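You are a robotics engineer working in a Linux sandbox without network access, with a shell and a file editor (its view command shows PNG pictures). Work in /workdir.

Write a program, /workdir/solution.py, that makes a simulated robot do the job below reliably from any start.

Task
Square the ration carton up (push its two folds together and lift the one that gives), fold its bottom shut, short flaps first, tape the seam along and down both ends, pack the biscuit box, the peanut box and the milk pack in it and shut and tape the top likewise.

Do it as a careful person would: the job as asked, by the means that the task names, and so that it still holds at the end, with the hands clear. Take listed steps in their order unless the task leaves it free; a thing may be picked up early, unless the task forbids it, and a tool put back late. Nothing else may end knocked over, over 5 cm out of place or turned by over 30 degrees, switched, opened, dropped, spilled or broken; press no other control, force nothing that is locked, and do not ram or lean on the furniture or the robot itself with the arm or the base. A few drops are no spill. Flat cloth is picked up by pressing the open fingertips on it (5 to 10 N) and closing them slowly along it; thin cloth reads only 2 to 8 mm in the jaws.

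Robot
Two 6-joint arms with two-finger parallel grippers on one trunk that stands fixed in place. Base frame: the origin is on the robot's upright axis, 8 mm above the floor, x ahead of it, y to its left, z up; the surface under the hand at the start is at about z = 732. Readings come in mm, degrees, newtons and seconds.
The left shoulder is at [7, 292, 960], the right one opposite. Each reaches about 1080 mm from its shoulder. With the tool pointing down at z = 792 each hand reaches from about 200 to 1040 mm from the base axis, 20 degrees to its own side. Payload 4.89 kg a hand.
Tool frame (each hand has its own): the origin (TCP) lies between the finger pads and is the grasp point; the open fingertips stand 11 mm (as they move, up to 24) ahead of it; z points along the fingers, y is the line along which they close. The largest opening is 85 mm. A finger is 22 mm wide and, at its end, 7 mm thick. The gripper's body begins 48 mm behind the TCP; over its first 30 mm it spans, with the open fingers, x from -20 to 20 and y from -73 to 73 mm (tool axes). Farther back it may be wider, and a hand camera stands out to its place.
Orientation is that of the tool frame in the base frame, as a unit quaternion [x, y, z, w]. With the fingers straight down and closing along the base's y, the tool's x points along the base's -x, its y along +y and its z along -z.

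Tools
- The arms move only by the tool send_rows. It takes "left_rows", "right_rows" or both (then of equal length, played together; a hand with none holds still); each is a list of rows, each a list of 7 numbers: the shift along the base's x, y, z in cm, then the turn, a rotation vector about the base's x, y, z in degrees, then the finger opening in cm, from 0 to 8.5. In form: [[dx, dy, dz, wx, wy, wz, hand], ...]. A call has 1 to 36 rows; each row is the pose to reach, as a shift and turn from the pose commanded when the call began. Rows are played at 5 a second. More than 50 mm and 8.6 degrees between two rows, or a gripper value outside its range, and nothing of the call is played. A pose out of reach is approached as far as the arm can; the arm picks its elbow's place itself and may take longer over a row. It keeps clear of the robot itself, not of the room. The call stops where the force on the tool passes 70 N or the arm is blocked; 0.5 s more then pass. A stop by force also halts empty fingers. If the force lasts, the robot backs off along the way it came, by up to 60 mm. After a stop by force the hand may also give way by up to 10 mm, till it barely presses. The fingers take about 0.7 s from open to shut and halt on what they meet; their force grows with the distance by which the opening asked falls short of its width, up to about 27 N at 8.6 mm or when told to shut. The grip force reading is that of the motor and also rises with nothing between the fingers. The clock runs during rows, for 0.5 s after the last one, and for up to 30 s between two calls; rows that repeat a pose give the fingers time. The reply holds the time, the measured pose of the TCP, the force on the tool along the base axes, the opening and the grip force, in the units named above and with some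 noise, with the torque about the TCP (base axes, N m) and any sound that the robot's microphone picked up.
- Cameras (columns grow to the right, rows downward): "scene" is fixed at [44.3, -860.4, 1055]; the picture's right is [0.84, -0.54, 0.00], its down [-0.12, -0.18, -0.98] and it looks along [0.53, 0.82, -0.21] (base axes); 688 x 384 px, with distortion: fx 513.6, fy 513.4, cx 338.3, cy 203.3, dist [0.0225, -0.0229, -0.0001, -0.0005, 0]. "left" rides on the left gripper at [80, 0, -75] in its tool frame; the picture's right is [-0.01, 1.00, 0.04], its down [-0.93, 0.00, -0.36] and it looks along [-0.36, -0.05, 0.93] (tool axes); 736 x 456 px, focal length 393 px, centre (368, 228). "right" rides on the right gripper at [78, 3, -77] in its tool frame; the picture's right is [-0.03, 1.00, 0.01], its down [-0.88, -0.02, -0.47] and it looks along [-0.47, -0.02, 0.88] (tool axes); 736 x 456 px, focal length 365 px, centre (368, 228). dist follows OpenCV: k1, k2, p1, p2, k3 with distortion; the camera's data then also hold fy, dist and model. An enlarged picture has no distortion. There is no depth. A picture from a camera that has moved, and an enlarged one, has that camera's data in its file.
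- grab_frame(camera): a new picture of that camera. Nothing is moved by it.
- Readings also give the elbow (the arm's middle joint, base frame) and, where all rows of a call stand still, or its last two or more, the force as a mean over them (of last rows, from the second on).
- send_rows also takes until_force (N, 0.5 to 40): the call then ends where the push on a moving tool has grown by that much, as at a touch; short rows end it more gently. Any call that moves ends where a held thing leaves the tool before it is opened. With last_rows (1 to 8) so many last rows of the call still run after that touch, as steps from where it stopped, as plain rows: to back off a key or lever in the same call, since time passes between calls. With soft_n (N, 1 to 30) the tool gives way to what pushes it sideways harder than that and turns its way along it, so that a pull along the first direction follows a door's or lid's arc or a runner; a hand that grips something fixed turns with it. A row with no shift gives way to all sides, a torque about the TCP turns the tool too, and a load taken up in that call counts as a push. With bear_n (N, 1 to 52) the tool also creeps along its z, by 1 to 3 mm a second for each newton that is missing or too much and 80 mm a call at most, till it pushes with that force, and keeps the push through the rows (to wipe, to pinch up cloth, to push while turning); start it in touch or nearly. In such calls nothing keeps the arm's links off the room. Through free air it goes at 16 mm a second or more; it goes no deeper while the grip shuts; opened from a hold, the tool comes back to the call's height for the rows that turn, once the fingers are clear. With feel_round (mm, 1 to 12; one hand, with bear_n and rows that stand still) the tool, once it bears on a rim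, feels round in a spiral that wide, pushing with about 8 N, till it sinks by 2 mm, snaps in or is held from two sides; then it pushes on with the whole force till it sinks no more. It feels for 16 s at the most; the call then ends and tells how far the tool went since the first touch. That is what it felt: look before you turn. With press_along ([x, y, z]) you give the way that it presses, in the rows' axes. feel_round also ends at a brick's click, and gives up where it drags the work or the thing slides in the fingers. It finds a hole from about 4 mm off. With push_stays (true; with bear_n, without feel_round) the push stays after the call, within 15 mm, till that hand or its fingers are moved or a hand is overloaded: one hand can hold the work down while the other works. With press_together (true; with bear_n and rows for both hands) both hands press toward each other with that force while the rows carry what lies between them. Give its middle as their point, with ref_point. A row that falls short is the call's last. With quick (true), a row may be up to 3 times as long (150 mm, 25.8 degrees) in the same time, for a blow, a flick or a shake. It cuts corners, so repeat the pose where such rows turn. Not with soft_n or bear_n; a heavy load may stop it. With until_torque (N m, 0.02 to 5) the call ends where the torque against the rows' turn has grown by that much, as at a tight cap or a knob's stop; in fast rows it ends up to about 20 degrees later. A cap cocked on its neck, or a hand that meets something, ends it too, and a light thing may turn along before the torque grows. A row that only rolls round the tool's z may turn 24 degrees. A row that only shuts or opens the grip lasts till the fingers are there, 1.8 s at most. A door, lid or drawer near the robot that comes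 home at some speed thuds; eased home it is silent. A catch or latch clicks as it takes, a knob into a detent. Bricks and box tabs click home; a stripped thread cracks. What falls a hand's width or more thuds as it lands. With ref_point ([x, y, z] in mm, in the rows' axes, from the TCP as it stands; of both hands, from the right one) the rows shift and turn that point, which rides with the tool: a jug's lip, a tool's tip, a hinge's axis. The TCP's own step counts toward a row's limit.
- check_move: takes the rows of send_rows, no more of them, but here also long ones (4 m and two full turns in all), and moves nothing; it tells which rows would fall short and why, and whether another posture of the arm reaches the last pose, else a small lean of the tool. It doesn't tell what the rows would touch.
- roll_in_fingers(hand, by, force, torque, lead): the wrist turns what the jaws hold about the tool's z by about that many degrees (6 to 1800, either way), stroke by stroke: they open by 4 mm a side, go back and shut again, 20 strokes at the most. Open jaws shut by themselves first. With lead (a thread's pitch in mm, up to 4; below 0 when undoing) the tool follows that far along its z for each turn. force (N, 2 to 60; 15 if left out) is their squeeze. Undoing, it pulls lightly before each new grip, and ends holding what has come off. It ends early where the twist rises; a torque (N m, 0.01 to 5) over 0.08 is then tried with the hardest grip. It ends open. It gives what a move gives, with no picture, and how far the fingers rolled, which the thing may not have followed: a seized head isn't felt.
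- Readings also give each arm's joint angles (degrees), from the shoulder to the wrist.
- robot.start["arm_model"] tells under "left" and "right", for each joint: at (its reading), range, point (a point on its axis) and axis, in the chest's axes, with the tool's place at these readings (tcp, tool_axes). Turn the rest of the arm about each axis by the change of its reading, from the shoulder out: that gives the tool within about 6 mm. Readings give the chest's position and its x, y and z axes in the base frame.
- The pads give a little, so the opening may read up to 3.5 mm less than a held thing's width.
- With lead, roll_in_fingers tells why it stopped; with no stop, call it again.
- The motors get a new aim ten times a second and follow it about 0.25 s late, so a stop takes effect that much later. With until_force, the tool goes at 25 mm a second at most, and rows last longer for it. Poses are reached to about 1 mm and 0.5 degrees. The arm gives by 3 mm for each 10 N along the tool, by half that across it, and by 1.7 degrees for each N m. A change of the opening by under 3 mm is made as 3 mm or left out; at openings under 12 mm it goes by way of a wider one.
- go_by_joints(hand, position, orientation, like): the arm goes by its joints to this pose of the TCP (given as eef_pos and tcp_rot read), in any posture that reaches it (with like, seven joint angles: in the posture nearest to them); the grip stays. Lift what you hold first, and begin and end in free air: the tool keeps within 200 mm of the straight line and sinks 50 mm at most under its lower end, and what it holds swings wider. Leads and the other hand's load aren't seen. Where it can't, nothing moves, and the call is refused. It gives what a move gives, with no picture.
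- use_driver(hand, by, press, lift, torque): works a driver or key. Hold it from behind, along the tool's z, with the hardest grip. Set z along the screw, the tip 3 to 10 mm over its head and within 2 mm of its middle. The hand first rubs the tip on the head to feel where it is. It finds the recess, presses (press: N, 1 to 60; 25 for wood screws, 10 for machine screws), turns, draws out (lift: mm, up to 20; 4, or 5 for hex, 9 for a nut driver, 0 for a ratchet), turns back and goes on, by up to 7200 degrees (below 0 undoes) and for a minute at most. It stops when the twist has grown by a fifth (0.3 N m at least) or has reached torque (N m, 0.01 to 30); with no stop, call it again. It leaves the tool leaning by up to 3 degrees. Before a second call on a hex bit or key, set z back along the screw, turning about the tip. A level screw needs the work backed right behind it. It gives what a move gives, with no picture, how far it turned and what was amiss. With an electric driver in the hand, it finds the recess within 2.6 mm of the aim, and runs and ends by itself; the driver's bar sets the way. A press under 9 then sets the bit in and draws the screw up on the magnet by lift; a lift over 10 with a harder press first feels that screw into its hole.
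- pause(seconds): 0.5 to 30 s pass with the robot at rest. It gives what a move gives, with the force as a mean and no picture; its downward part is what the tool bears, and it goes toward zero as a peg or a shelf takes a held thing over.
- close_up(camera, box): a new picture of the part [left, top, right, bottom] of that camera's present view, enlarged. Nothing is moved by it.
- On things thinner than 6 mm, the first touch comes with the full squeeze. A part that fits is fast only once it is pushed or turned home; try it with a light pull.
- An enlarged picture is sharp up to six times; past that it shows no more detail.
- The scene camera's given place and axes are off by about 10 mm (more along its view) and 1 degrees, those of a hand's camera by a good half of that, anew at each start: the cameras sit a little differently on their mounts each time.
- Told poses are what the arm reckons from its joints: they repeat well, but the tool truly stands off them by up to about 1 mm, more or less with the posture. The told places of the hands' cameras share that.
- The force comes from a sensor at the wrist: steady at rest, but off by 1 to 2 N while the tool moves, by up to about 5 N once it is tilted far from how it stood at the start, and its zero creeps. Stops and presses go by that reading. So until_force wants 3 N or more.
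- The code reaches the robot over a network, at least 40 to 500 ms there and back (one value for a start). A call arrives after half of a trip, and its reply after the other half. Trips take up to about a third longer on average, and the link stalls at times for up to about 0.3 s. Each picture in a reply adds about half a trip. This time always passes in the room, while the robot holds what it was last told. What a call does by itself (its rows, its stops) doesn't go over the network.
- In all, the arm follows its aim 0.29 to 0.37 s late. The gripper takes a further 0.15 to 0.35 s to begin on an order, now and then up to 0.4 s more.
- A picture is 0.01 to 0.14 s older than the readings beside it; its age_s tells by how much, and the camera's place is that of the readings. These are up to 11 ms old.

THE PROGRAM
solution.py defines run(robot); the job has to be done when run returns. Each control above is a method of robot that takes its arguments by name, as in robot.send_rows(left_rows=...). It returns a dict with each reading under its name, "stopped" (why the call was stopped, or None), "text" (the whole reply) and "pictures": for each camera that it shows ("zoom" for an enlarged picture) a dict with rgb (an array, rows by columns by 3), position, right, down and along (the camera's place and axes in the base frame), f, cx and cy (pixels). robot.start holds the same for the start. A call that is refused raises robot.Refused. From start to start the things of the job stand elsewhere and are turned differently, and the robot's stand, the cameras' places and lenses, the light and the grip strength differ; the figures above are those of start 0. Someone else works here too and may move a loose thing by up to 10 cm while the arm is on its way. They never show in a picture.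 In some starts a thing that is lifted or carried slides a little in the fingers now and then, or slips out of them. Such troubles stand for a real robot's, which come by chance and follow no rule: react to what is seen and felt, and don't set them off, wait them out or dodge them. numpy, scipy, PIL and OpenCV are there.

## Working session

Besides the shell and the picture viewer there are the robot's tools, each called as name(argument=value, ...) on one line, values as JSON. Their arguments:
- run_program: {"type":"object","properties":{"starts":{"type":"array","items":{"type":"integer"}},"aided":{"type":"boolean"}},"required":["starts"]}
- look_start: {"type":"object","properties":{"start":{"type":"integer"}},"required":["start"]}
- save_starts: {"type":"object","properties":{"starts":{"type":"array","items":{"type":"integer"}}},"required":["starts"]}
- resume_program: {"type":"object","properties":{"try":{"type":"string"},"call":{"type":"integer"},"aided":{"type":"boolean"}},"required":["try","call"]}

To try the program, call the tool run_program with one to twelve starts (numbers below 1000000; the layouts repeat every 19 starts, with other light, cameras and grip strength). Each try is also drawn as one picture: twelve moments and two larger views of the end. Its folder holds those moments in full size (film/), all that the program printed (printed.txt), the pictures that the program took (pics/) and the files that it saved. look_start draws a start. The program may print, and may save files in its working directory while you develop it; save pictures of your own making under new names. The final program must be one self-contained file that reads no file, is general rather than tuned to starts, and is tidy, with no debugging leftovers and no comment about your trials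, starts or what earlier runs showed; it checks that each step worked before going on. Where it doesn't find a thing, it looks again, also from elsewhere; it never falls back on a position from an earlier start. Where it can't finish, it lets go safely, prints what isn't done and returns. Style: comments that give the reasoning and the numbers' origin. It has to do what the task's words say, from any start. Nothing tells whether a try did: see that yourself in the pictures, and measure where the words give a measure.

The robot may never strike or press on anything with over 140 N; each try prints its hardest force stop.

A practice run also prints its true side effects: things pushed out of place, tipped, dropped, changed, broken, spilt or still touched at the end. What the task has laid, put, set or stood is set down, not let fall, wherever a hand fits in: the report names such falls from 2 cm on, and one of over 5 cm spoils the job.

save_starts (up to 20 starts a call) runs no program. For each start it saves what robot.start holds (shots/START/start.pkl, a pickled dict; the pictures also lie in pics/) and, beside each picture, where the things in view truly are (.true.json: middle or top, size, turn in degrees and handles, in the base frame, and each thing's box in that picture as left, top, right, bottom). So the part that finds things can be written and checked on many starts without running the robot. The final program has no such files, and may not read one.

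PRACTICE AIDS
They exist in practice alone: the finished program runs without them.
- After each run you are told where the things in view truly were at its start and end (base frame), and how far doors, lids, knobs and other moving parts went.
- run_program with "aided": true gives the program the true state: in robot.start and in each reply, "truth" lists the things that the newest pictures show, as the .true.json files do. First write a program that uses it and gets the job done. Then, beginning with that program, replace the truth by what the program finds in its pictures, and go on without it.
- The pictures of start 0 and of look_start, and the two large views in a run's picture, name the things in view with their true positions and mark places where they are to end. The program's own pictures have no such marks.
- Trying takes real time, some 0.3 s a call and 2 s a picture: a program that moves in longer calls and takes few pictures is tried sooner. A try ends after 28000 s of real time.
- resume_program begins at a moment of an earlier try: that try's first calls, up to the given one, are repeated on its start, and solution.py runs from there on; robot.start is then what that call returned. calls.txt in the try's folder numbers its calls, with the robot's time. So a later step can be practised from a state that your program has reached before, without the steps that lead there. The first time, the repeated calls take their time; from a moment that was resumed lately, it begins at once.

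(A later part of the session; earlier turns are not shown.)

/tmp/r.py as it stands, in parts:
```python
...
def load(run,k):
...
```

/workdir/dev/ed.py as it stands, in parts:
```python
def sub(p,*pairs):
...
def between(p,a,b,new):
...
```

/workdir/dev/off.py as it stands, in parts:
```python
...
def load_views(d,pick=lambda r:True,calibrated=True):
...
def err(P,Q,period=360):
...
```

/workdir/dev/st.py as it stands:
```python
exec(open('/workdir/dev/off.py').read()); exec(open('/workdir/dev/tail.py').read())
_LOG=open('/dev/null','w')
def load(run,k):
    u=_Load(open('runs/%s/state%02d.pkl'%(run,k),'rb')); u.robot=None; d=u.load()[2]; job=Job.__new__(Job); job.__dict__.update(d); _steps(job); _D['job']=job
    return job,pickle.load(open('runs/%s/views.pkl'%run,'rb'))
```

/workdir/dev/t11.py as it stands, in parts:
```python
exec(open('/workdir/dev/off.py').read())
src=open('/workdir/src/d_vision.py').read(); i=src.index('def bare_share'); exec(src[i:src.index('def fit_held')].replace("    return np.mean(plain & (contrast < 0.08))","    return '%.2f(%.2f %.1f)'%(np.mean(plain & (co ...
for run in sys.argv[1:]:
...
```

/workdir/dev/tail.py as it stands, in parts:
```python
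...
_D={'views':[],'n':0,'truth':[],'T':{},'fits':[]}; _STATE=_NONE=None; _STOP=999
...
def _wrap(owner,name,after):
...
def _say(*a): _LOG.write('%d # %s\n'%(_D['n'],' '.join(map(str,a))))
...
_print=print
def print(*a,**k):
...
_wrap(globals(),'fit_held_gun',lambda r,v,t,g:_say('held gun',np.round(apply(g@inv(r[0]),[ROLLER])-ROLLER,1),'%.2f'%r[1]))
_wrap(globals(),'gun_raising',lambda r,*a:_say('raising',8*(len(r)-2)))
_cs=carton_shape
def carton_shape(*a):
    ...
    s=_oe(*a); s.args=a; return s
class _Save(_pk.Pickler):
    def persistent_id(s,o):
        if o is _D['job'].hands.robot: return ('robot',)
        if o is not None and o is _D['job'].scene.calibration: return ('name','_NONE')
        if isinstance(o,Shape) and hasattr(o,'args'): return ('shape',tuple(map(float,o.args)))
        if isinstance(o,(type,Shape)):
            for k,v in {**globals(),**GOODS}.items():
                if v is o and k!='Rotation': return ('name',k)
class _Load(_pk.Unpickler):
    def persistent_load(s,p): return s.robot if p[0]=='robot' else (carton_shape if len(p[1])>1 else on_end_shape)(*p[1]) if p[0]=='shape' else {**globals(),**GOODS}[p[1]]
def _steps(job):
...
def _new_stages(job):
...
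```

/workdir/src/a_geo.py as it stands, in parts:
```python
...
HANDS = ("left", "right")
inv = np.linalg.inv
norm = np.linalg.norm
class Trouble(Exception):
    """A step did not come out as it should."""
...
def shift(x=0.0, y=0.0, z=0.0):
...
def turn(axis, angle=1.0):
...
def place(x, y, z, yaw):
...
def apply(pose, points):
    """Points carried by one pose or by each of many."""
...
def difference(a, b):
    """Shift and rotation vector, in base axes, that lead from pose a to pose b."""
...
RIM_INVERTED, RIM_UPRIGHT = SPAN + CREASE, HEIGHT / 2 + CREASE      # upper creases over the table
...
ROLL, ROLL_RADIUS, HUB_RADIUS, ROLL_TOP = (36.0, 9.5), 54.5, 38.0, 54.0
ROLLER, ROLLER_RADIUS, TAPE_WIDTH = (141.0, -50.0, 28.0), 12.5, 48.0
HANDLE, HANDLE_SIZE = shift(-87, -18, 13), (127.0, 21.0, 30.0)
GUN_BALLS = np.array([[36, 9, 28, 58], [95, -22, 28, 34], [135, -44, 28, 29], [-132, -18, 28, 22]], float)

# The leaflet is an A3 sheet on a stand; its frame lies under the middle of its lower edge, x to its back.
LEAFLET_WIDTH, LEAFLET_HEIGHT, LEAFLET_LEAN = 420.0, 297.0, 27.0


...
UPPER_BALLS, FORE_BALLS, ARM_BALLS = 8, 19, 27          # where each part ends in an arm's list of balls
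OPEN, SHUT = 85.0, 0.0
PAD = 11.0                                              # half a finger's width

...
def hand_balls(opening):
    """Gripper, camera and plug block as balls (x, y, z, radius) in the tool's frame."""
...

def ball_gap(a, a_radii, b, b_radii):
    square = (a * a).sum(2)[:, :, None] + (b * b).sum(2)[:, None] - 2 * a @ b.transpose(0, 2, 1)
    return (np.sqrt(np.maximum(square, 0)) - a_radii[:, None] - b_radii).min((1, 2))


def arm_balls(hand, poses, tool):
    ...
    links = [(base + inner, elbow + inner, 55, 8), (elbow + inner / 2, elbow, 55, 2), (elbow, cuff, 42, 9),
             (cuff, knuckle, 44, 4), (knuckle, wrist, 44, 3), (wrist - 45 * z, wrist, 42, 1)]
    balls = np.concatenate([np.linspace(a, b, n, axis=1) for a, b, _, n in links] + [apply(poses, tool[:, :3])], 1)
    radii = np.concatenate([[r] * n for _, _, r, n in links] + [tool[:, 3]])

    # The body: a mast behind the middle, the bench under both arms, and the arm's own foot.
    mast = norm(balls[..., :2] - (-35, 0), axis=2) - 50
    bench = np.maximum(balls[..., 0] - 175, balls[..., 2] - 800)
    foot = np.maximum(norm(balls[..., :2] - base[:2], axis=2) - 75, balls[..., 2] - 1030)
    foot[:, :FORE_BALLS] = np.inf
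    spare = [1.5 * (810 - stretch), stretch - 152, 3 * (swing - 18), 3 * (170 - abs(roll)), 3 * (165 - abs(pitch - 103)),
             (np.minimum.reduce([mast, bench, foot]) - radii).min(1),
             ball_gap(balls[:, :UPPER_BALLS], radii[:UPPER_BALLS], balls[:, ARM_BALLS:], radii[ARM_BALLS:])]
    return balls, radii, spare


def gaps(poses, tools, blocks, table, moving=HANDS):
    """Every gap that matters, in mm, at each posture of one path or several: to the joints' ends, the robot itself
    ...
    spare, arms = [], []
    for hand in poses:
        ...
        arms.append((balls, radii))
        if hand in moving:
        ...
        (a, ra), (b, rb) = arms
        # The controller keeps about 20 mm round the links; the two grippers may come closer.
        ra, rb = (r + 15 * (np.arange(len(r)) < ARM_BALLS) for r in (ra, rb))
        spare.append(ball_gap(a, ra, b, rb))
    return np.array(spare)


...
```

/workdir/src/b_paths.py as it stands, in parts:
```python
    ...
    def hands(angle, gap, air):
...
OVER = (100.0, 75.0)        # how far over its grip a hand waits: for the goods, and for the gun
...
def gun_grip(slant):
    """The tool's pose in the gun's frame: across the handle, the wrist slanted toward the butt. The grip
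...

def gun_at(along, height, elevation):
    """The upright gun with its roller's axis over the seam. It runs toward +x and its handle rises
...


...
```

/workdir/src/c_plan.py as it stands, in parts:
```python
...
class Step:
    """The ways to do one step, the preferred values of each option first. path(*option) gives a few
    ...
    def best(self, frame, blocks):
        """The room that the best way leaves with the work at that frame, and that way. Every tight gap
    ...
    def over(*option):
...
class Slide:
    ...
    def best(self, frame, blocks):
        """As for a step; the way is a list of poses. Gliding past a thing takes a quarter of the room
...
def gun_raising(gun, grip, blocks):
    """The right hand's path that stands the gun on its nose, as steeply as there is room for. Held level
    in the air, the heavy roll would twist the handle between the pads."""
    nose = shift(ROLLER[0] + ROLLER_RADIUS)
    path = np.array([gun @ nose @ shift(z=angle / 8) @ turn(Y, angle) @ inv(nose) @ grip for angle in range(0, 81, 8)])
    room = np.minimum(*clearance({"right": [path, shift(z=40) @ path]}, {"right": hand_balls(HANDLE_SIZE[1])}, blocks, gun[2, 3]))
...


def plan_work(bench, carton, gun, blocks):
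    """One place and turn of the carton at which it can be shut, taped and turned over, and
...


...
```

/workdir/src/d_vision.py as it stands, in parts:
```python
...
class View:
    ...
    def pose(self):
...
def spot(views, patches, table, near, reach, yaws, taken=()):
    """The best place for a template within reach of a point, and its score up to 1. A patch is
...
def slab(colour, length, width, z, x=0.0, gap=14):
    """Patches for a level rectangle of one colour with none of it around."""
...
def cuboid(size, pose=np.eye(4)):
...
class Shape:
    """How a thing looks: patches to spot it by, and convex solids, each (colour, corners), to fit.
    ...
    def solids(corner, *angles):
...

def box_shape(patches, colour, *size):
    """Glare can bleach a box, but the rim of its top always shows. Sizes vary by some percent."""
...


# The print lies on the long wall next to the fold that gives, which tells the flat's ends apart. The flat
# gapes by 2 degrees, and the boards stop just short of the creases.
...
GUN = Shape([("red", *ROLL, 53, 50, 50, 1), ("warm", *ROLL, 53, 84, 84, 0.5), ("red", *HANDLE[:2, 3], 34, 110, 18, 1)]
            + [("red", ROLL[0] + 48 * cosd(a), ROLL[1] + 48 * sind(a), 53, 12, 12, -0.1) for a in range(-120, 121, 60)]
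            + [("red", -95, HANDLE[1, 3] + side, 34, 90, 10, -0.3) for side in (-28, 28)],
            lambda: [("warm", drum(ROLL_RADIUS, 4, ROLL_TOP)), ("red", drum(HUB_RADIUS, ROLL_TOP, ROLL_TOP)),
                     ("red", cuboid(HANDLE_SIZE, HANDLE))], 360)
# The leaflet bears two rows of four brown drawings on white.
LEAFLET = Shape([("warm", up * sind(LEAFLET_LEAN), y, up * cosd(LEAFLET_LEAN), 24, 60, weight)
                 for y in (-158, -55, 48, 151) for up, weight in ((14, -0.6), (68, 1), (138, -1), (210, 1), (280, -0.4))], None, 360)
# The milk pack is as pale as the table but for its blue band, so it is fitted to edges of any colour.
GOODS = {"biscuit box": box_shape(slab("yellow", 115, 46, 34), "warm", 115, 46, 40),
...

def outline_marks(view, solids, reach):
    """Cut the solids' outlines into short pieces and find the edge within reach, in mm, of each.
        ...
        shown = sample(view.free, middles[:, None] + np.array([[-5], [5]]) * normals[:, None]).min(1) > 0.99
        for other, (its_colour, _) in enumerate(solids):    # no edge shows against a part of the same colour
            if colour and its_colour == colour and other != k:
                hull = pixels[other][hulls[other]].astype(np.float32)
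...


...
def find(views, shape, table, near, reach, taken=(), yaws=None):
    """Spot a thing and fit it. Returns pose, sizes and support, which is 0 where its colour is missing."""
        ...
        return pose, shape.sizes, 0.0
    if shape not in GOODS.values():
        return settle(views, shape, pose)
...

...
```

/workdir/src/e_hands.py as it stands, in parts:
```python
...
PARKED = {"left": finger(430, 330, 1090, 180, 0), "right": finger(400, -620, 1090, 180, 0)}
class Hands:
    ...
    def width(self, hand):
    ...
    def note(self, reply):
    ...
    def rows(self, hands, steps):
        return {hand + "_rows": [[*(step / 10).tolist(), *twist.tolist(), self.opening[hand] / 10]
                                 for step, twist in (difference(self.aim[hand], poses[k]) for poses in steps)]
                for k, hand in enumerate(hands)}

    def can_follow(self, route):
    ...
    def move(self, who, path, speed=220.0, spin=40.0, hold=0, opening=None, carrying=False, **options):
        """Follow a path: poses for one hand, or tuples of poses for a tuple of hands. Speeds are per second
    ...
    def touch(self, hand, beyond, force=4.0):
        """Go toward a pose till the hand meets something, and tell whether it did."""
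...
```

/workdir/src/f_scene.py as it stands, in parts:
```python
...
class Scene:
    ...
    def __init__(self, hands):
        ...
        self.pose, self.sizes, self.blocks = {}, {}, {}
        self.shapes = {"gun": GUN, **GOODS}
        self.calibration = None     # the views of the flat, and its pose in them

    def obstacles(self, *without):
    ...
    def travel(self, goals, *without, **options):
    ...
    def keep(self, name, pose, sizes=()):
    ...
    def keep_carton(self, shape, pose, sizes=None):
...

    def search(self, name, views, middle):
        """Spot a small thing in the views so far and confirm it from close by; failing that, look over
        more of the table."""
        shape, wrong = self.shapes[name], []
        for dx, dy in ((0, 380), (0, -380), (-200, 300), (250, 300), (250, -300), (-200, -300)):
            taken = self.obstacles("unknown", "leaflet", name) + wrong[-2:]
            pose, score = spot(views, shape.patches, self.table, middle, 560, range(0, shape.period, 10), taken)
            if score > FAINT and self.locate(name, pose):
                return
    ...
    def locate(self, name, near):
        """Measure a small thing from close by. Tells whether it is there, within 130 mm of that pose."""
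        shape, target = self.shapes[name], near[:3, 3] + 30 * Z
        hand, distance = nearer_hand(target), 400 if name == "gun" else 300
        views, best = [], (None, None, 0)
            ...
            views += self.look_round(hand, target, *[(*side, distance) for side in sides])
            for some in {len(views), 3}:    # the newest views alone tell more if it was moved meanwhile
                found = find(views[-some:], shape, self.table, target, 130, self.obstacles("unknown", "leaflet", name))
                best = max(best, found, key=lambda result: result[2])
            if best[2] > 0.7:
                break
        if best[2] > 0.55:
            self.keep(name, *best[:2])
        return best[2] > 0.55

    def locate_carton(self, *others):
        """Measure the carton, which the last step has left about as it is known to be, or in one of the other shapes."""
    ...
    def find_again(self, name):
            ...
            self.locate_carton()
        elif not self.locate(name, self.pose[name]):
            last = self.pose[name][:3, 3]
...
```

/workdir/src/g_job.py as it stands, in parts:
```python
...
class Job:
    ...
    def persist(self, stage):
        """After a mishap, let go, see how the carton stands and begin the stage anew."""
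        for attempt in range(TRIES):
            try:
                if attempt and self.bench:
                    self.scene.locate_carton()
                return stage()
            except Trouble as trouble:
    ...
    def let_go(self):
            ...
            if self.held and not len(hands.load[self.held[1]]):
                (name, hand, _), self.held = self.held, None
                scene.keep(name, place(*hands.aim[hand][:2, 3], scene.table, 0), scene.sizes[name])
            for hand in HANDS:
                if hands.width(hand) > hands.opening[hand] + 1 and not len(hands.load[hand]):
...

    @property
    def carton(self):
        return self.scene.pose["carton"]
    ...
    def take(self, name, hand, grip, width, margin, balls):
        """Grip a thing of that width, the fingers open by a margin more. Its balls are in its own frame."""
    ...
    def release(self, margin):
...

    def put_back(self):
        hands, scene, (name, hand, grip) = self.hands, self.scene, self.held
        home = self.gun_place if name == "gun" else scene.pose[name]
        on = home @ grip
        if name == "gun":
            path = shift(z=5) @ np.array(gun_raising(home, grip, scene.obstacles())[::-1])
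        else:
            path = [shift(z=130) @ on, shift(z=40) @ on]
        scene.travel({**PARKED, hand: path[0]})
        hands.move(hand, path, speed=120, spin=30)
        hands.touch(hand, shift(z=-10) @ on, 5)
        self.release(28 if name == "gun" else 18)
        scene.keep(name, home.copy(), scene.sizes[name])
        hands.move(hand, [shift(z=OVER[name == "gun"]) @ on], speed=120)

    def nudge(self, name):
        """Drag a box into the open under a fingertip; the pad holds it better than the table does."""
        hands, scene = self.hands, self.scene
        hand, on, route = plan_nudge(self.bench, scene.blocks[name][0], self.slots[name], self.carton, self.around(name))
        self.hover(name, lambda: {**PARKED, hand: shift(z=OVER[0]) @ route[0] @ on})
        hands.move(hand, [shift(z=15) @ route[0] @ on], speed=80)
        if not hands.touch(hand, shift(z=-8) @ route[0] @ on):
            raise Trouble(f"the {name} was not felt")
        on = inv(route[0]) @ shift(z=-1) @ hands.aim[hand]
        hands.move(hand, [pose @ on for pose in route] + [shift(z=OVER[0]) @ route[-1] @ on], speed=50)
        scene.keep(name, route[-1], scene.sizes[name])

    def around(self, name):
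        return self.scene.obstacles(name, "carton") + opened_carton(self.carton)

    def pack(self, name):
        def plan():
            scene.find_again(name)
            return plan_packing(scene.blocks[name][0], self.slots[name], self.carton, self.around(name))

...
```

View /workdir/dev/m.png

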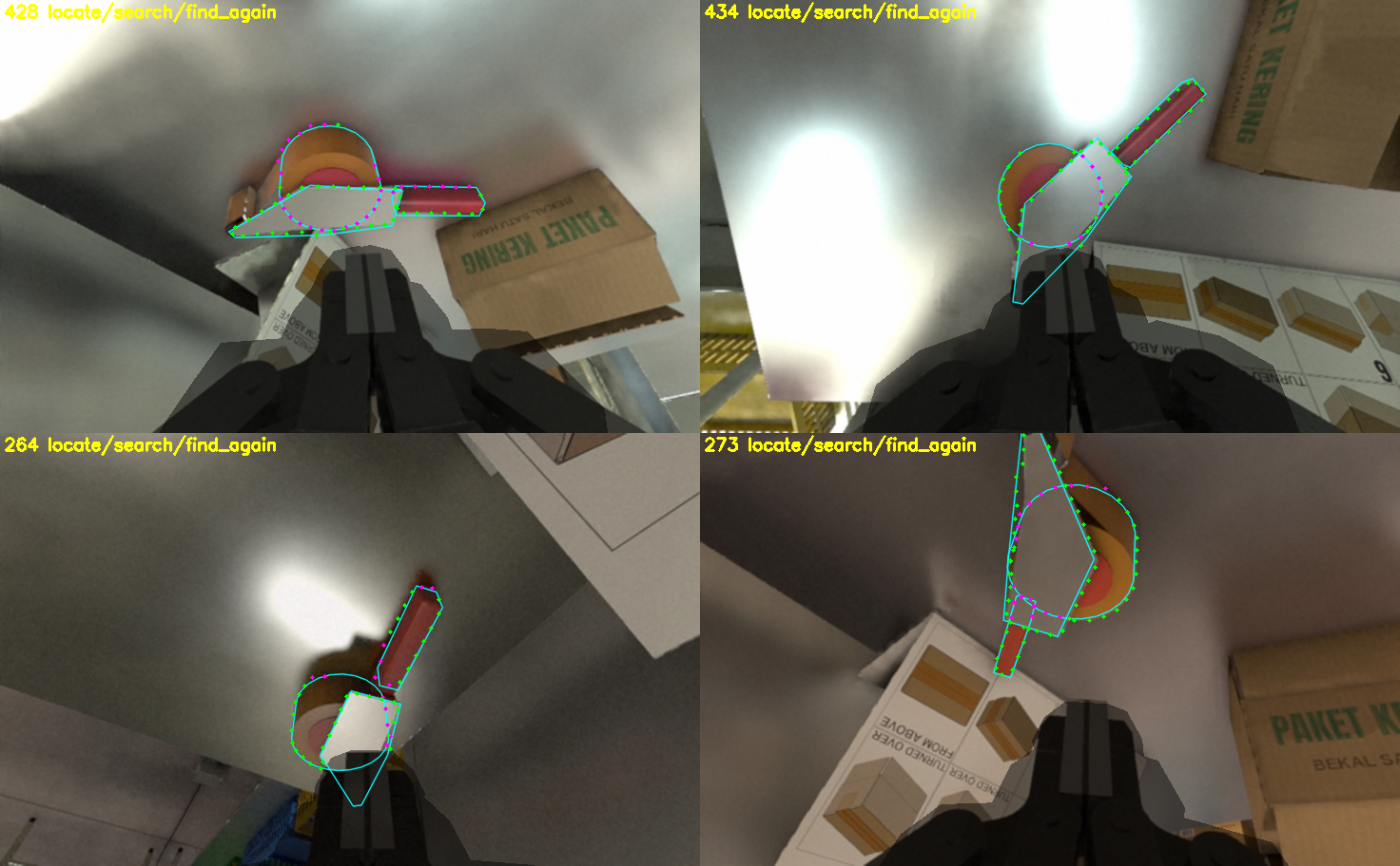

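```bash
cd /workdir && cat dev/lg.sh; for r in 036_start9:250 038_start2:216 038_start14:223 038_start16:232 038_start7:288; do IFS=: read a b <<< $r; echo == $a; sed -n "$((b-9)),$((b+1))p" runs/$a/log.txt | cut -c1-190; grep "MOVED tape" runs/$a/log.txt | head -2 | cut -c1-200; done
```

```text
#!/bin/bash
# lg.sh RUN FROM_STAGE [TO_STAGE]: the log without plain travels
awk -v a=$2 -v b=${3:-99} '/STAGE/{on=($4>=a && $4<=b)} on' /workdir/runs/$1/log.txt | grep -v -E '^[0-9]+ t[0-9]+ T/.*[0-9]  $' | cut -c1-${W:-190}
== 036_start9
180 t383 run_tape/tape/persist L(1.5 0.3 16.8) R(0.3 0.4 -7.2) w 85.6 22.0  
181 t385 lean/run_tape/tape L(1.5 0.0 16.9) R(-6.1 2.1 -6.8) w 85.6 22.4 rip 
182 t388 run_tape/tape/persist L(0.8 0.4 16.9) R(-4.6 1.7 -6.3) w 85.6 22.8 rip 
183 t391 run_tape/tape/persist L(1.8 0.4 16.5) R(-8.1 2.1 -4.1) w 85.6 22.8 snap 
184 t394 run_tape/tape/persist L(0.7 0.5 16.8) R(-0.1 0.1 -7.1) w 85.6 22.0  
185 t396 run_tape/tape/persist L(0.6 0.8 0.3) R(0.0 0.1 -7.0) w 85.2 22.0  
185 # tape heard [True, True, True]
185 # raising 56
186 t400 T/put_back L(0.5 0.2 1.3) R(-0.4 -0.9 -1.3) w 85.2 0.0 thud ['stopped in row 14 (right hand): the held thing left the tool']
186 # PRINT Letting go, because the load slipped from the fingers.
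187 t401 let_go/persist L(0.4 -0.6 1.4) R(0.0 -0.9 -1.4) w 85.2 0.0  
== 038_start2
205 t432 run_tape/lay_strip/tape L(-3.8 -0.8 14.8) R(2.1 1.3 -4.9) w 85.5 22.0  
206 t434 lean/run_tape/lay_strip L(-0.3 -1.6 14.1) R(-4.2 1.5 -5.3) w 85.5 22.4 rip 
207 t438 run_tape/lay_strip/tape L(0.3 -2.5 13.6) R(-5.2 2.2 -3.2) w 85.9 22.4 rip 
208 t441 run_tape/lay_strip/tape L(0.2 -2.2 13.4) R(-6.0 2.8 -3.6) w 85.9 22.4 snap 
209 t444 run_tape/lay_strip/tape L(-1.4 -1.4 14.3) R(1.4 0.5 -4.7) w 85.9 22.0  
210 t446 run_tape/lay_strip/tape L(-2.2 -0.9 -0.5) R(0.9 -0.2 -4.4) w 85.1 22.0  
210 # tape heard [True, True, True]
210 # raising 72
212 t451 T/put_back L(0.2 -1.0 0.4) R(-1.7 0.7 2.3) w 85.1 0.0  ['stopped in row 14 (right hand): the held thing left the tool']
212 # PRINT Letting go, because the load slipped from the fingers.
213 t452 let_go/persist L(-0.1 -0.5 0.3) R(-2.0 0.7 0.8) w 85.1 0.0  
== 038_start14
209 = W87 B - 88 48 48 T - 0 - 0 C[515, -29, 867] y-161.0 t90
209 # fit still_there/hover/take (496.9 -603.1 740.6 -54.9) [] 0.38 from (496.7 -601.3 740.6 -54.7)
209 # still gun hover/take/take_gun 0.38
210 t362 take/take_gun/lay_strip L(0.1 0.2 0.0) R(1.2 0.7 -1.4) w 50.0 50.0  
211 t364 grip/take/take_gun L(0.1 0.3 0.0) R(0.1 0.0 0.4) w 50.0 22.0  
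211 # raising 80
212 t368 take_gun/lay_strip/tape L(0.4 -0.5 0.9) R(-2.1 -0.6 -3.8) w 50.0 22.0  
212 # way tape start (80, 0, 28, 81) 11
214 t370 T/lay_strip L(0.7 -0.2 -0.3) R(-1.9 -0.7 -0.1) w 50.0 0.0  ['stopped in row 7 (right hand): the held thing left the tool']
214 # PRINT Letting go, because the load slipped from the fingers.
216 t374 T/let_go L(0.5 0.0 0.1) R(0.2 0.1 -0.2) w 50.0 0.0  
== 038_start16
217 = W87 B 88 - - 48 T - - 0 - C[468, -160, 866] y-22.0 t90
217 # fit still_there/hover/take (617.9 -596.0 739.2 -27.5) [] 0.39 from (621.3 -595.2 739.2 -26.6)
217 # still gun hover/take/take_gun 0.39
218 t348 take/take_gun/lay_strip L(0.3 0.1 0.1) R(1.3 0.1 1.0) w 50.5 50.5  
219 t351 grip/take/take_gun L(0.3 0.3 0.2) R(0.7 -0.4 1.0) w 50.5 22.0  
219 # raising 72
220 t354 take_gun/lay_strip/tape L(-0.3 0.1 0.2) R(-0.8 -1.6 -5.7) w 50.5 22.0  
220 # way tape start (80, 0, 28, 81) 35
222 t360 T/lay_strip L(-0.4 -0.1 0.7) R(0.7 1.5 0.2) w 50.5 0.0 thud ['stopped in row 23 (right hand): the held thing left the tool']
222 # PRINT Letting go, because the load slipped from the fingers.
224 t364 T/let_go L(-0.2 0.4 -0.2) R(-0.9 -1.0 0.1) w 50.5 0.0  
== 038_start7
270 # plan pick 35 right
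272 t524 T/hover L(0.0 -0.9 0.3) R(-0.2 0.7 -0.7) w 61.7 61.2  
273 # fit still_there/hover/take (607.2 205.1 734.9 89.2) [117.8  45.8  42.2] 0.76 from (606.4 202.7 734.9 89.2)
273 # spot find/still_there/hover (606.4 202.7 734.9 90.0) 0.97
273 # fit still_there/hover/take (607.2 205.0 734.9 89.2) [118.1  45.9  41.8] 0.76 from 
273 # still biscuit box hover/take/pack 0.76
274 t531 take/pack/persist L(0.1 -0.9 0.2) R(-0.2 0.1 -0.4) w 61.7 61.2  
275 t533 grip/take/pack L(-0.1 -1.0 0.4) R(0.0 0.8 -0.3) w 61.7 45.1  
276 t536 pack/persist L(-0.1 -0.9 0.1) R(-0.3 1.2 -0.6) w 61.7 38.4 thud ['stopped in row 6 (right hand): the held thing left the tool']
276 # PRINT Letting go, because the load slipped from the fingers.
277 t538 let_go/persist L(0.0 -0.8 0.2) R(-0.4 0.5 -1.0) w 61.7 37.9  
```

```bash
cd /workdir && cat dev/t16.py dev/ed.py; python3 dev/t16.py | tail -20; cat dev/tB.py dev/all.sh
```

```text
exec(open('/workdir/dev/off.py').read())
import collections
C=pickle.load(open('runs/039_start5/checks.pkl','rb')); R=collections.defaultdict(list); OK=[]
for m,steps,t in C:
    f=sorted((int(n),h,why,float(mm)) for h,n,why,mm in re.findall(r'(left|right) hand would fall short:[^(]*\(row (\d+): (.*?); short by ([\d.]+)',t))
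    if not f: OK+=list(steps[5::3]); continue
    n,h,why,mm=f[0]; k=HANDS.index(h); OK+=list(steps[:n-1][::-3])
    if n<5: continue
    d=norm((steps[n-1,k]-steps[n-2,k])[:3,3]); p=np.clip(1-mm/d,0,1)
    R[why].append((h,[blend(a,b,p) for a,b in zip(steps[n-2],steps[n-1])],m))
OK=np.array(OK); T=hand_balls(30)
if __name__=='__main__':
  print({k:len(v) for k,v in R.items()})
  def parts(h,P):
    b,r,sp=arm_balls(h,np.array(P)[:,None],T); base=ARM_BASE[h]
    foot=np.maximum(norm(b[...,:2]-base[:2],axis=2)-75,b[...,2]-1030)-r; foot[:,:18]=999
    return dict(mast=(norm(b[...,:2]-(-35,0),axis=2)-50-r).min(1),bench=(np.maximum(b[...,0]-175,b[...,2]-800)-r).min(1),foot=foot.min(1),fb=foot.argmin(1),self=sp[6],fold=sp[1],foretool=ball_gap(b[:,10:19],r[10:19],b[:,27:],r[27:]),upwrist=ball_gap(b[:,:8],r[:8],b[:,18:27],r[18:27])),b[np.arange(len(b)),foot.argmin(1)]-base
  rows=[]
  for h,P,m in R["the arm would meet the robot's body"]:
    p,q=parts(h,[P[HANDS.index(h)]]); rows.append([m,HANDS.index(h)]+[int(v[0]) for v in p.values()]+[int(norm(q[0,:2])),int(q[0,2])])
  print('m h',*p,'r z'); rows.sort()
  for r in rows[::max(1,len(rows)//36)]: print(*r)
  def arms(P):
    P=np.array(P); return gaps({h:P[:,k][:,None] for k,h in enumerate(HANDS)},{h:T for h in HANDS},[],738)[-1]
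  for m in(0,1,3,4,5):
    P=[P for h,P,mm in R['the arm would meet the other arm'] if mm==m]
    if P: print('arms',m,len(P),np.percentile(arms(P),(0,10,50,90,100)).round())
def sub(p,*pairs):
    p='/workdir/'+p; s=open(p).read()
    for a,b in zip(pairs[::2],pairs[1::2]):
        assert s.count(a)==1,(p,a,s.count(a)); s=s.replace(a,b)
    open(p,'w').write(s)
def between(p,a,b,new):
    p='/workdir/'+p; s=open(p).read(); assert s.count(a)==1,(a,s.count(a)); i=s.index(a); j=s.index(b,i+len(a)) if b else len(s)
    open(p,'w').write(s[:i]+new+s[j:])
2 1 69 105 9 19 92 0 102 41 89 123
2 1 80 78 17 19 57 0 116 42 78 131
2 1 98 85 -1 19 98 -1 97 39 100 112
2 1 111 96 -2 19 81 -2 92 39 100 111
2 1 134 105 -1 19 126 -1 113 39 99 112
2 1 161 81 1 19 113 0 97 40 120 91
2 1 192 87 10 19 125 -5 92 35 129 68
2 1 238 69 3 19 80 -2 123 38 122 84
2 1 310 21 18 19 122 0 118 41 137 63
3 1 -29 105 36 19 113 3 128 44 41 150
3 1 155 105 -6 19 168 0 110 40 106 107
4 1 116 89 22 19 76 1 117 42 71 136
5 1 9 105 85 34 31 189 112 197 180 102
5 1 92 105 85 38 27 128 126 142 180 133
5 1 132 105 82 38 30 213 104 213 147 172
5 1 161 105 13 19 139 -1 142 39 80 127
5 1 240 105 91 38 31 218 104 217 186 136
arms 3 10 [-44. -44. -38. -13.  -9.]
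arms 4 12 [-36. -36. -31. -10.   9.]
arms 5 29 [-47. -42.  -8.  15.  21.]
__name__='x'
exec(open('/workdir/dev/tplan.py').read())
f=lambda F:'(%d,%d,%d)'%(F[0,3],F[1,3],yaw_of(F))
for s in map(int,sys.argv[1:]):
    t=time.time(); bench,flat,gun,leaf,goods=scene(s); blocks=gun_blocks(gun)+leaflet_blocks(leaf)+list(goods.values())
    wa,A,ways=plan_erecting(bench,flat,1,blocks); t1=time.time()
    w,B,ways,sl=plan_work(bench,A,gun,blocks); t2=time.time()
    st={**closing_steps(),**taping_steps(sl),'slide':Slide(A,CARTON_FOOT,180)}
    R=[(plan_filling(bench,B,list(zip(goods.values(),e)),blocks),e) for e in ((1,-1,0),(-1,1,0))]
    (wc,route),ends=max(R,key=lambda r:r[0][0]-12*bool(r[0][1])); C=route[-1] if route else B
    pickle.dump((A,B,sl,wa,w,C,wc),open('/workdir/dev/B%d.pkl'%s,'wb'))
    print(s,'A %.0f B %.0f'%(wa,w),f(B),sl,{k:round(r) for k,v in st.items() if (r:=v.best(B,blocks)[0])<16},'C',[round(r[0][0]-12) for r in R],f(C) if route else 'stay',[round(plan_packing(g,e,C,[b for b in blocks if b is not g]+opened_carton(C))[0]) for g,e in zip(goods.values(),ends)],'%.0f %.0f %.0f s'%(t1-t,t2-t1,time.time()-t2),flush=True)
export OMP_NUM_THREADS=1; cd /workdir
(python3 $1 0 2 4 6 8 12 14 16 18 > /tmp/a.txt 2>&1 & python3 $1 1 3 5 7 9 11 13 15 17 > /tmp/b.txt 2>&1; wait); sort -n /tmp/a.txt /tmp/b.txt
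```

```bash
cd /workdir && cp -r src /tmp/src_ctx5 && python3 - <<'EOF'
import sys; sys.path.insert(0,'dev')
from ed import *
# --- body model
sub('src/a_geo.py',
'''def ball_gap(a, a_radii, b, b_radii):
    square = (a * a).sum(2)[:, :, None] + (b * b).sum(2)[:, None] - 2 * a @ b.transpose(0, 2, 1)
    return (np.sqrt(np.maximum(square, 0)) - a_radii[:, None] - b_radii).min((1, 2))
''','''def ball_gap(a, a_radii, b, b_radii, margin):
    square = (a * a).sum(2)[:, :, None] + (b * b).sum(2)[:, None] - 2 * a @ b.transpose(0, 2, 1)
    return (np.sqrt(np.maximum(square, 0)) - (a_radii[:, None] + b_radii + margin)).min((1, 2))
''',
'axis=2) - 75, balls','axis=2) - 65, balls',
'balls[:, ARM_BALLS:], radii[ARM_BALLS:])]','balls[:, ARM_BALLS:], radii[ARM_BALLS:], LINK_MARGIN)]',
'''        # The controller keeps about 20 mm round the links; the two grippers may come closer.
        ra, rb = (r + 15 * (np.arange(len(r)) < ARM_BALLS) for r in (ra, rb))
        spare.append(ball_gap(a, ra, b, rb))
''','''        spare.append(ball_gap(a, ra, b, rb, LINK_MARGIN * (np.minimum.outer(range(len(ra)), range(len(rb))) < ARM_BALLS)))
''',
'OPEN, SHUT = 85.0, 0.0\n','LINK_MARGIN = 30.0                                      # what the controller keeps round a link; grippers may come closer\nOPEN, SHUT = 85.0, 0.0\n',
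'''[-132, -18, 28, 22]], float)
''','''[-132, -18, 28, 22]], float)
NOSE = shift(ROLLER[0] + ROLLER_RADIUS, ROLLER[1])
# A fallen gun may lie on its roll instead, tipped a little by the hub's knob.
ON_ROLL = shift(ROLL[0], 0, 28) @ turn(X, 180) @ turn(Y, 3) @ shift(-ROLL[0], 0, -28)
''')
sub('src/b_paths.py',
'''def gun_at(along, height, elevation):''','''def butt_grip(slant, roll):
    """Likewise, but so near to the butt that the gun can swing through between the fingers. A slant
    of over 90 degrees comes from the plate's side."""
    return shift(-126, HANDLE[1, 3], ROLLER[2]) @ turn(Y, 180 - slant) @ shift(z=-5) @ turn(Z, roll)


def gun_laying(first, last, roll, azimuth, count):
    """The hand's path, in the frame where the gun is to lie, that takes a butt grip from the first slant to the
    last. The gun stands on its nose at that azimuth; as the wrist comes up over it, the table pivots it
    between the pads. Any steeper than this, the nose would jam."""
    steep = 62
    keys = [(azimuth, steep, first), (azimuth, steep, min(first, steep)), (0, steep, min(first, steep)), (0, 0, min(first, last))]
    return np.array([NOSE @ turn(Z, yaw) @ turn(Y, elevation) @ inv(NOSE) @ butt_grip(slant, roll)
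                     for here, there in zip(keys, keys[1:]) for yaw, elevation, slant in np.linspace(here, there, count)])


def gun_at(along, height, elevation):''')
sub('src/c_plan.py',
'''    nose = shift(ROLLER[0] + ROLLER_RADIUS)
    path = np.array([gun @ nose @ shift(z=angle / 8) @ turn(Y, angle) @ inv(nose) @ grip''','''    path = np.array([gun @ NOSE @ shift(z=angle / 8) @ turn(Y, angle) @ inv(NOSE) @ grip''',
'''def plan_work(bench''','''def plan_fetching(gun, lie, home, blocks):
    """For a gun that lies in that way at its pose: the grip on its butt, and the hand's path that lays it at home."""
    tools = {"right": hand_balls(50)}
    slants = np.array([45, 30, 15, 0, -15, -30])
    taking = Step(lambda *option: [[pose @ lie @ butt_grip(*option)] for pose in
                                   (shift(z=OVER[1]), shift(), NOSE @ turn(Y, 20) @ inv(NOSE), NOSE @ turn(Y, 56) @ inv(NOSE))],
                  [180 - slants if lie is ON_ROLL else slants, (0, 180)], tools)
    first, roll = taking.best(gun, blocks)[1]
    laying = Step(lambda last, azimuth: gun_laying(first, last, roll, azimuth, 4)[:, None],
                  [(45, 30, 15, 0), (0, 45, -45, 90, -90, 135, -135)], tools)
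    last, azimuth = laying.best(home, blocks)[1]
    return lie @ butt_grip(first, roll), home @ gun_laying(first, last, roll, azimuth, 16)


def plan_work(bench''')
sub('src/d_vision.py',
'''# The leaflet bears two rows''','''# With the gun on its roll, the bare steel plate hides half of the roll and the handle's root.
PLATE = np.array([(-40, -33, 0), (-40, 22, 0), (61, 24, 0), (147, -44, 0), (142, -54, 0), (41, -48, 0)])
GUN_ON_ROLL = Shape([("red", -98, 18, 34, 100, 18, 1), ("warm", 44, -46, 48, 60, 24, 1), ("warm", 10, 8, 56, 80, 36, -0.5)]
                    + [("red", -98, 18 + side, 34, 90, 10, -0.3) for side in (-28, 28)],
                    lambda: [(colour, apply(ON_ROLL, corners)) for colour, corners in (
                        GUN.solids()[0], ("red", cuboid((105, *HANDLE_SIZE[1:]), HANDLE @ shift(-11))), (None, PLATE))], 360)
# The leaflet bears two rows''',
'''    # no edge shows against a part of the same colour
            if colour and its_colour == colour and other != k:''','''    # no edge shows against the same colour, or behind a plain part
            if colour and its_colour in (colour, None) and other != k:''')
sub('src/e_hands.py',
'''        return {hand + "_rows": [[*(step / 10).tolist(), *twist.tolist(), self.opening[hand] / 10]
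                                 for step, twist in (difference(self.aim[hand], poses[k]) for poses in steps)]
                for k, hand in enumerate(hands)}
''','''        rows = {hand + "_rows": [] for hand in hands}
        for k, hand in enumerate(hands):
            last = np.zeros(3)
            for step, twist in (difference(self.aim[hand], poses[k]) for poses in steps):
                # Past half a turn the rotation vector has to grow on instead of flipping over.
                last = twist * (1 - 360 / norm(twist)) if norm(twist - last) > 180 else twist
                rows[hand + "_rows"].append([*(step / 10).tolist(), *last.tolist(), self.opening[hand] / 10])
        return rows
''')
EOF
python3 - <<'EOF'
import json,glob
for s in ('3','5','9'):
    for f in sorted(glob.glob('/workdir/shots/%s/pics/*true.json'%s))[:3]:
        T=json.load(open(f)); T=T if isinstance(T,list) else T.get('things',T)
        for t in T:
            if 'milk' in t['name']: print(f,t)
EOF
ls runs/038_start5/pics | tail -3; grep -n "milk\|STAGE 13" runs/038_start5/log.txt | head
```

```text
/workdir/shots/3/pics/000_left.true.json {'name': 'milk pack', 'centre': [429.0, 64.0, 795.0], 'size': [39.0, 31.0, 92.0], 'yaw': 29.0, 'tilt': 0, 'foot_top_z': [749.0, 841.0]}
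/workdir/shots/3/pics/000_right.true.json {'name': 'milk pack', 'centre': [429.0, 64.0, 795.0], 'size': [39.0, 31.0, 92.0], 'yaw': 29.0, 'tilt': 0, 'foot_top_z': [749.0, 841.0], 'box': [687, 0, 736, 68]}
/workdir/shots/3/pics/000_scene.true.json {'name': 'milk pack', 'centre': [429.0, 64.0, 795.0], 'size': [39.0, 31.0, 92.0], 'yaw': 29.0, 'tilt': 0, 'foot_top_z': [749.0, 841.0], 'box': [317, 232, 342, 264]}
/workdir/shots/5/pics/000_left.true.json {'name': 'milk pack', 'centre': [588.0, 161.0, 792.0], 'size': [42.0, 34.0, 96.0], 'yaw': -180.0, 'tilt': 0, 'foot_top_z': [744.0, 840.0], 'box': [368, 177, 426, 280]}
/workdir/shots/5/pics/000_right.true.json {'name': 'milk pack', 'centre': [588.0, 161.0, 792.0], 'size': [42.0, 34.0, 96.0], 'yaw': -180.0, 'tilt': 0, 'foot_top_z': [744.0, 840.0]}
/workdir/shots/5/pics/000_scene.true.json {'name': 'milk pack', 'centre': [588.0, 161.0, 792.0], 'size': [42.0, 34.0, 96.0], 'yaw': -180.0, 'tilt': 0, 'foot_top_z': [744.0, 840.0], 'box': [293, 266, 322, 323]}
/workdir/shots/9/pics/000_left.true.json {'name': 'milk pack', 'centre': [739.0, 8.0, 788.0], 'size': [43.0, 35.0, 100.0], 'yaw': -100.0, 'tilt': 0, 'foot_top_z': [737.0, 838.0], 'box': [231, 270, 285, 340]}
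/workdir/shots/9/pics/000_right.true.json {'name': 'milk pack', 'centre': [739.0, 8.0, 788.0], 'size': [43.0, 35.0, 100.0], 'yaw': -100.0, 'tilt': 0, 'foot_top_z': [737.0, 838.0]}
/workdir/shots/9/pics/000_scene.true.json {'name': 'milk pack', 'centre': [739.0, 8.0, 788.0], 'size': [43.0, 35.0, 100.0], 'yaw': -100.0, 'tilt': 0, 'foot_top_z': [737.0, 838.0], 'box': [282, 154, 309, 211]}
514_left.png
517_left.json
517_left.png
108:111 = MOVED milk pack (array([588., 161., 792.]), -180.0, 0) -> (array([601., 147., 792.]), 179.0, 0)
133:128 # still milk pack glance/slide_to_work/persist 0.00
346:338 # STAGE 13 pack the milk pack
360:350 # still milk pack hover/take/pack 0.96
371:364 = MOVED milk pack (array([601., 147., 792.]), 179.0, 0) -> (array([ 716., -181.,  796.]), -82.0, 0)
387:376 = MOVED milk pack (array([ 716., -181.,  796.]), -82.0, 0) -> (array([711., -99., 796.]), -113.0, 0)
```

```bash
cd /workdir && python3 - <<'EOF'
import sys; sys.path.insert(0,'dev')
from ed import *
between('src/d_vision.py','def box_shape(','# The print lies on','''class Box(Shape):
    """Glare can bleach a box, but the rim of its top always shows. Sizes vary by some percent."""

    def __init__(self, patches, colour, *size):
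        super().__init__(patches, lambda *size: [(colour, cuboid(size)), (None, cuboid(size)[1::2])], 180, size, 0.06 * np.array(size))


''')
between('src/d_vision.py','# The milk pack is as pale','def outline_marks','''# The ways in which each small thing can lie: as it is put out, then as it may come to rest after a fall.
# The milk pack is as pale as the table but for its blue band, so it is fitted to edges of any colour.
BLUE_BAND = [("blue", 0, 0, z, 34, 34, 1) for z in (8, 26)] + [("blue", 0, 0, 26, 130, 130, -2)]
FACES = {"gun": [GUN, GUN_ON_ROLL],
         "biscuit box": [Box(slab("yellow", 115, y, z - 6), "warm", 115, y, z) for y, z in ((46, 40), (40, 46))],
         "peanut box": [Box(slab("red", 85, y, z - 6), "warm", 85, y, z) for y, z in ((50, 34), (34, 50))],
         "milk pack": [Box(BLUE_BAND, None, *size) for size in ((40, 33, 95), (95, 40, 33), (95, 33, 40))]}
GOODS = list(FACES)[1:]


''')
sub('src/d_vision.py','    if shape not in GOODS.values():','    if not isinstance(shape, Box):')
sub('src/f_scene.py',
'''        self.shapes = {"gun": GUN, **GOODS}
''','''        self.shapes = {name: faces[0] for name, faces in FACES.items()}
        self.fallen = set()         # what has slipped from a hand and may lie on any face
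''',
'''    def search(self, name, views, middle):''','''    def faces(self, name):
        return FACES[name] if name in self.fallen else [self.shapes[name]]

    def search(self, name, views, middle):''',
'''        shape, wrong = self.shapes[name], []
''','''        wrong = []
''',
'''            pose, score = spot(views, shape.patches, self.table, middle, 560, range(0, shape.period, 10), taken)
''','''            pose, score = max((spot(views, shape.patches, self.table, middle, 560, range(0, shape.period, 10), taken)
                               for shape in self.faces(name)), key=lambda result: result[1])
''',
'''        shape, target = self.shapes[name], near[:3, 3] + 30 * Z
''','''        target, taken = near[:3, 3] + 30 * Z, self.obstacles("unknown", "leaflet", name)
''',
'''            for some in {len(views), 3}:    # the newest views alone tell more if it was moved meanwhile
                found = find(views[-some:], shape, self.table, target, 130, self.obstacles("unknown", "leaflet", name))
                best = max(best, found, key=lambda result: result[2])
''','''            # The newest views alone tell more if it was moved meanwhile.
            for some, shape in itertools.product({len(views), 3}, self.faces(name)):
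                best = max(best, (*find(views[-some:], shape, self.table, target, 130, taken), shape), key=lambda result: result[2])
''',
'''            self.keep(name, *best[:2])
''','''            self.keep(name, *best[:2])
            self.shapes[name] = best[3]
''',
'''        elif not self.locate(name, self.pose[name]):''','''        elif name in self.fallen or not self.locate(name, self.pose[name]):''')
sub('src/g_job.py',
'''                if attempt and self.bench:
                    self.scene.locate_carton()
                return stage()''','''                if attempt and self.bench:
                    self.put_in_order()
                return stage()''',
'''        """After a mishap, let go, see how the carton stands and begin the stage anew."""''','''        """After a mishap, let go, put things in order and begin the stage anew."""''',
'''                scene.keep(name, place(*hands.aim[hand][:2, 3], scene.table, 0), scene.sizes[name])
''','''                scene.keep(name, place(*(hands.aim[hand] @ inv(grip))[:2, 3], scene.table, 0), scene.sizes[name])
                scene.fallen.add(name)
''',
'(name, hand, _), self.held = self.held, None','(name, hand, grip), self.held = self.held, None',
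'''    @property
    def carton(self):''','''    def put_in_order(self):
        if self.held:
            self.put_back()
        self.scene.locate_carton()
        if "gun" in self.scene.fallen:
            self.fetch_gun()

    @property
    def carton(self):''')
between('src/g_job.py','    def put_back(self):','    def nudge(self','''    def put_back(self):
        scene, (name, _, grip) = self.scene, self.held
        home = self.gun_place if name == "gun" else scene.pose[name]
        if name == "gun":
            self.set_down(shift(z=5) @ np.array(gun_raising(home, grip, scene.obstacles())[::-1]), home)
        else:
            self.set_down([shift(z=height) @ home @ grip for height in (130, 30)], home)

    def set_down(self, path, home):
        """Bring what is held along a path that ends just over its home, and let it go on the table."""
        hands, scene, (name, hand, _) = self.hands, self.scene, self.held
        scene.travel({**PARKED, hand: path[0]})
        with contextlib.suppress(OutOfReach):       # a little off its place it lies just as well
            hands.move(hand, path, speed=120, spin=30)
        with contextlib.suppress(OutOfReach):
            hands.touch(hand, shift(z=-40) @ path[-1], 5)
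        self.release(28 if name == "gun" else 18)
        scene.keep(name, home.copy(), scene.sizes[name])
        hands.move(hand, [shift(z=OVER[name == "gun"]) @ hands.aim[hand]], speed=120)

    def fetch_gun(self):
        """Bring the fallen gun back to its place, and onto its plate."""
        scene = self.scene
        scene.find_again("gun")
        lie = ON_ROLL if scene.shapes["gun"] is GUN_ON_ROLL else shift()
        grip, laying = plan_fetching(scene.pose["gun"], lie, self.gun_place, scene.obstacles("gun"))
        self.take("gun", "right", grip, HANDLE_SIZE[1], 29, np.c_[apply(lie, GUN_BALLS[:, :3]), GUN_BALLS[:, 3]])
        self.hands.move("right", gun_raising(scene.pose["gun"], grip, scene.obstacles()), spin=42)
        self.set_down([shift(z=40) @ laying[0], *laying[:-1]], self.gun_place)
        if not scene.locate("gun", self.gun_place) or scene.shapes["gun"] is not GUN:
            raise Trouble("the gun did not come to lie on its plate")
        scene.fallen.remove("gun")

''')
sub('dev/tail.py',
"for k,v in {**globals(),**GOODS}.items():","for k,v in _named().items():",
"else {**globals(),**GOODS}[p[1]]","else _named()[p[1]]",
"class _Save(","def _named(): return {**globals(),**{n+'+'*k:f for n in GOODS for k,f in enumerate(FACES[n])}}\nclass _Save(",
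"_wrap(globals(),'gun_raising'","_wrap(globals(),'gun_laying',lambda r,*a:a[-1]>5 and _say('laying',a))\n_wrap(globals(),'gun_raising'")
EOF
cat > dev/x_fell.py <<'EOF'

# dev: resumed right after a slip of the gun and the parking
_init2=Job.__init__
def _init3(job,robot):
    _init2(job,robot); h=job.hands
    h.aim={k:h.pose(k) for k in HANDS}; h.opening={k:min(OPEN,h.width(k)) for k in HANDS}
    job.gun_place=place(*_HOME[:2],job.scene.table,_HOME[2]); job.strips[RIM_INVERTED]=_STRIPS; _D['n']=_N
    if _STRIPS: job.scene.keep_carton(carton_shape(RIM_INVERTED,90,90),job.carton)
    job.held=('gun','right',gun_grip(job.slant))
    t=job.tape
    def once(rim):
        job.tape=t; raise Trouble('dev: slipped')
    job.tape=once
Job.__init__=_init3
def _ns(job):
    S=_new_stages(job); _D['k']=6; return S
Job.stages=_ns
_sd=Job.set_down
def _set_down(job,path,home):
    h=job.hands
    if len(path)<40: return _sd(job,path,home)
    def T(tag): 
        r=h.note(h.robot.grab_frame(camera='scene')); _say(tag,'torque',np.round(h.reading['right_ft_torque'],2),'tcp',np.round(h.pose('right')[:3,3]),'z',np.round(h.pose('right')[:3,2],2),[(t['centre'],t['yaw'],t['tilt']) for t in r['truth'] if 'gun' in t['name']])
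    T('raised'); job.scene.travel({**PARKED,'right':path[0]}); T('there')
    for k in range(0,len(path)-6,6): h.move('right',path[max(0,k-4):k+2],speed=120,spin=30); T('k%d'%k)
    _sd(job,path[k+1:],home)
Job.set_down=_set_down
EOF
grep -n "fit locate.*\[\]" runs/038_start2/log.txt | sed -n 1,4p | cut -c1-120; grep -n "fit locate.*\[\]" runs/038_start14/log.txt | sed -n 1,3p| cut -c1-120; grep -n "fit locate.*\[\]" runs/038_start16/log.txt | sed -n 1,3p| cut -c1-120
cat > dev/t17.py <<'EOF'
exec(open('/workdir/dev/st.py').read())
for run,ns in (('038_start2',range(428,441)),('038_start14',range(261,274)),('038_start16',range(273,286))):
    job,D=load(run,6); s=job.scene
    V=load_views('runs/'+run,lambda r:r['n'] in ns)[1]
    for v in V: v.n=v.r['n']
    t=[t for n,T in D['truth'] if n in ns for t in T if 'gun' in t['name']][1]; P=place(*t['centre'][:2],s.table,t['yaw'])
    for sh in FACES['gun']:
        p,sc=spot(V[:3],sh.patches,s.table,P[:3,3]+(40,40,0),130,range(0,360,6),s.blocks['carton']); r=find(V[:3],sh,s.table,P[:3,3]+(40,40,0),130,s.blocks['carton']); _print(run,err(p,P),'%.2f'%sc,err(r[0],P),'%.2f'%r[2])
    W=load_views('runs/'+run,lambda r:r['n']>215 and r['tag'].startswith('find_again'))[1][:2]
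    for sh in FACES['gun']:
        p,sc=spot(W,sh.patches,s.table,job.carton[:3,3],560,range(0,360,10),s.obstacles('gun','leaflet')); _print(' wide',err(p,P),'%.2f'%sc)
    ob=Step.best
    def nb(st,*a): r=ob(st,*a); _print('  step',r); return r
    Step.best=nb; g,l=plan_fetching(r[0],ON_ROLL,s.pose['gun'],s.obstacles('gun')); Step.best=ob; _print('  raising',8*(len(gun_raising(r[0],g,s.obstacles('gun')))-2))
EOF
python3 dev/t17.py
```

```text
29:38 # fit locate/search/survey (649.5 -475.0 740.6 -25.7) [] 0.84 from 
58:69 # fit locate_carton/find_things/persist (647.0 -164.2 740.6 -22.5) [] 0.80 from (646.4 -164.4 740.6 -22.3)
74:83 # fit locate_carton/drag_flat/square_up (621.1 -131.9 740.6 -57.5) [] 0.77 from (616.6 -130.3 740.6 -60.0)
175:171 # fit locate/find_again/take_gun (649.5 -474.7 741.6 -25.7) [] 0.84 from 
30:38 # fit locate/search/survey (496.2 -600.6 742.7 -54.7) [] 0.62 from 
52:61 # fit locate/search/survey (497.4 -603.3 742.7 -54.7) [] 0.77 from 
54:61 # fit locate/search/survey (496.5 -601.4 742.7 -54.7) [] 0.63 from 
30:38 # fit locate/search/survey (621.2 -595.1 739.0 -26.7) [] 0.78 from 
83:92 # fit locate_carton/find_things/persist (500.6 -211.1 739.0 -113.1) [] 0.81 from (501.5 -210.3 739.0 -113.2)
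97:106 # fit locate_carton/drag_flat/square_up (528.5 -226.6 739.0 -91.6) [] 0.88 from (533.2 -225.5 739.0 -90.0)
038_start2 (1.0 -19.8 0.0 -30.0) 0.46 (-1.6 -2.9 0.0 -23.5) 0.24
038_start2 (-4.3 1.2 0.0 -0.0) 0.90 (1.8 -0.4 -0.0 0.2) 0.61
 wide (16.6 -29.3 0.0 -32.0) 0.55
 wide (6.3 4.2 0.0 8.0) 0.97
  step (np.float64(-17.353129632514314), (np.int64(165), 0))
  step (np.float64(-9.617460701398159), (45, 0))
  raising 48
038_start14 (-55.0 -8.8 0.0 162.0) 0.54 (-52.8 -18.2 -0.0 162.9) 0.08
038_start14 (-3.1 4.7 0.0 6.0) 0.94 (0.1 -0.6 0.0 1.6) 0.61
 wide (-86.6 -25.8 0.0 178.0) 0.64
 wide (-7.4 0.3 0.0 8.0) 0.79
  step (np.float64(-35.42729246230971), (np.int64(150), 0))
  step (np.float64(9.438496305869023), (15, 0))
  raising 48
038_start16 (-188.5 -3.7 0.0 -178.0) 0.46 (-204.8 9.9 -0.0 174.4) 0.13
038_start16 (-1.8 4.1 0.0 2.0) 0.89 (0.3 -0.8 -0.0 0.7) 0.51
 wide (5.9 -27.7 0.0 -40.0) 0.43
 wide (7.5 2.3 0.0 10.0) 0.63
  step (np.float64(-71.47204550746955), (np.int64(195), 180))
  step (np.float64(-18.50879200341319), (45, 90))
  raising 72
```

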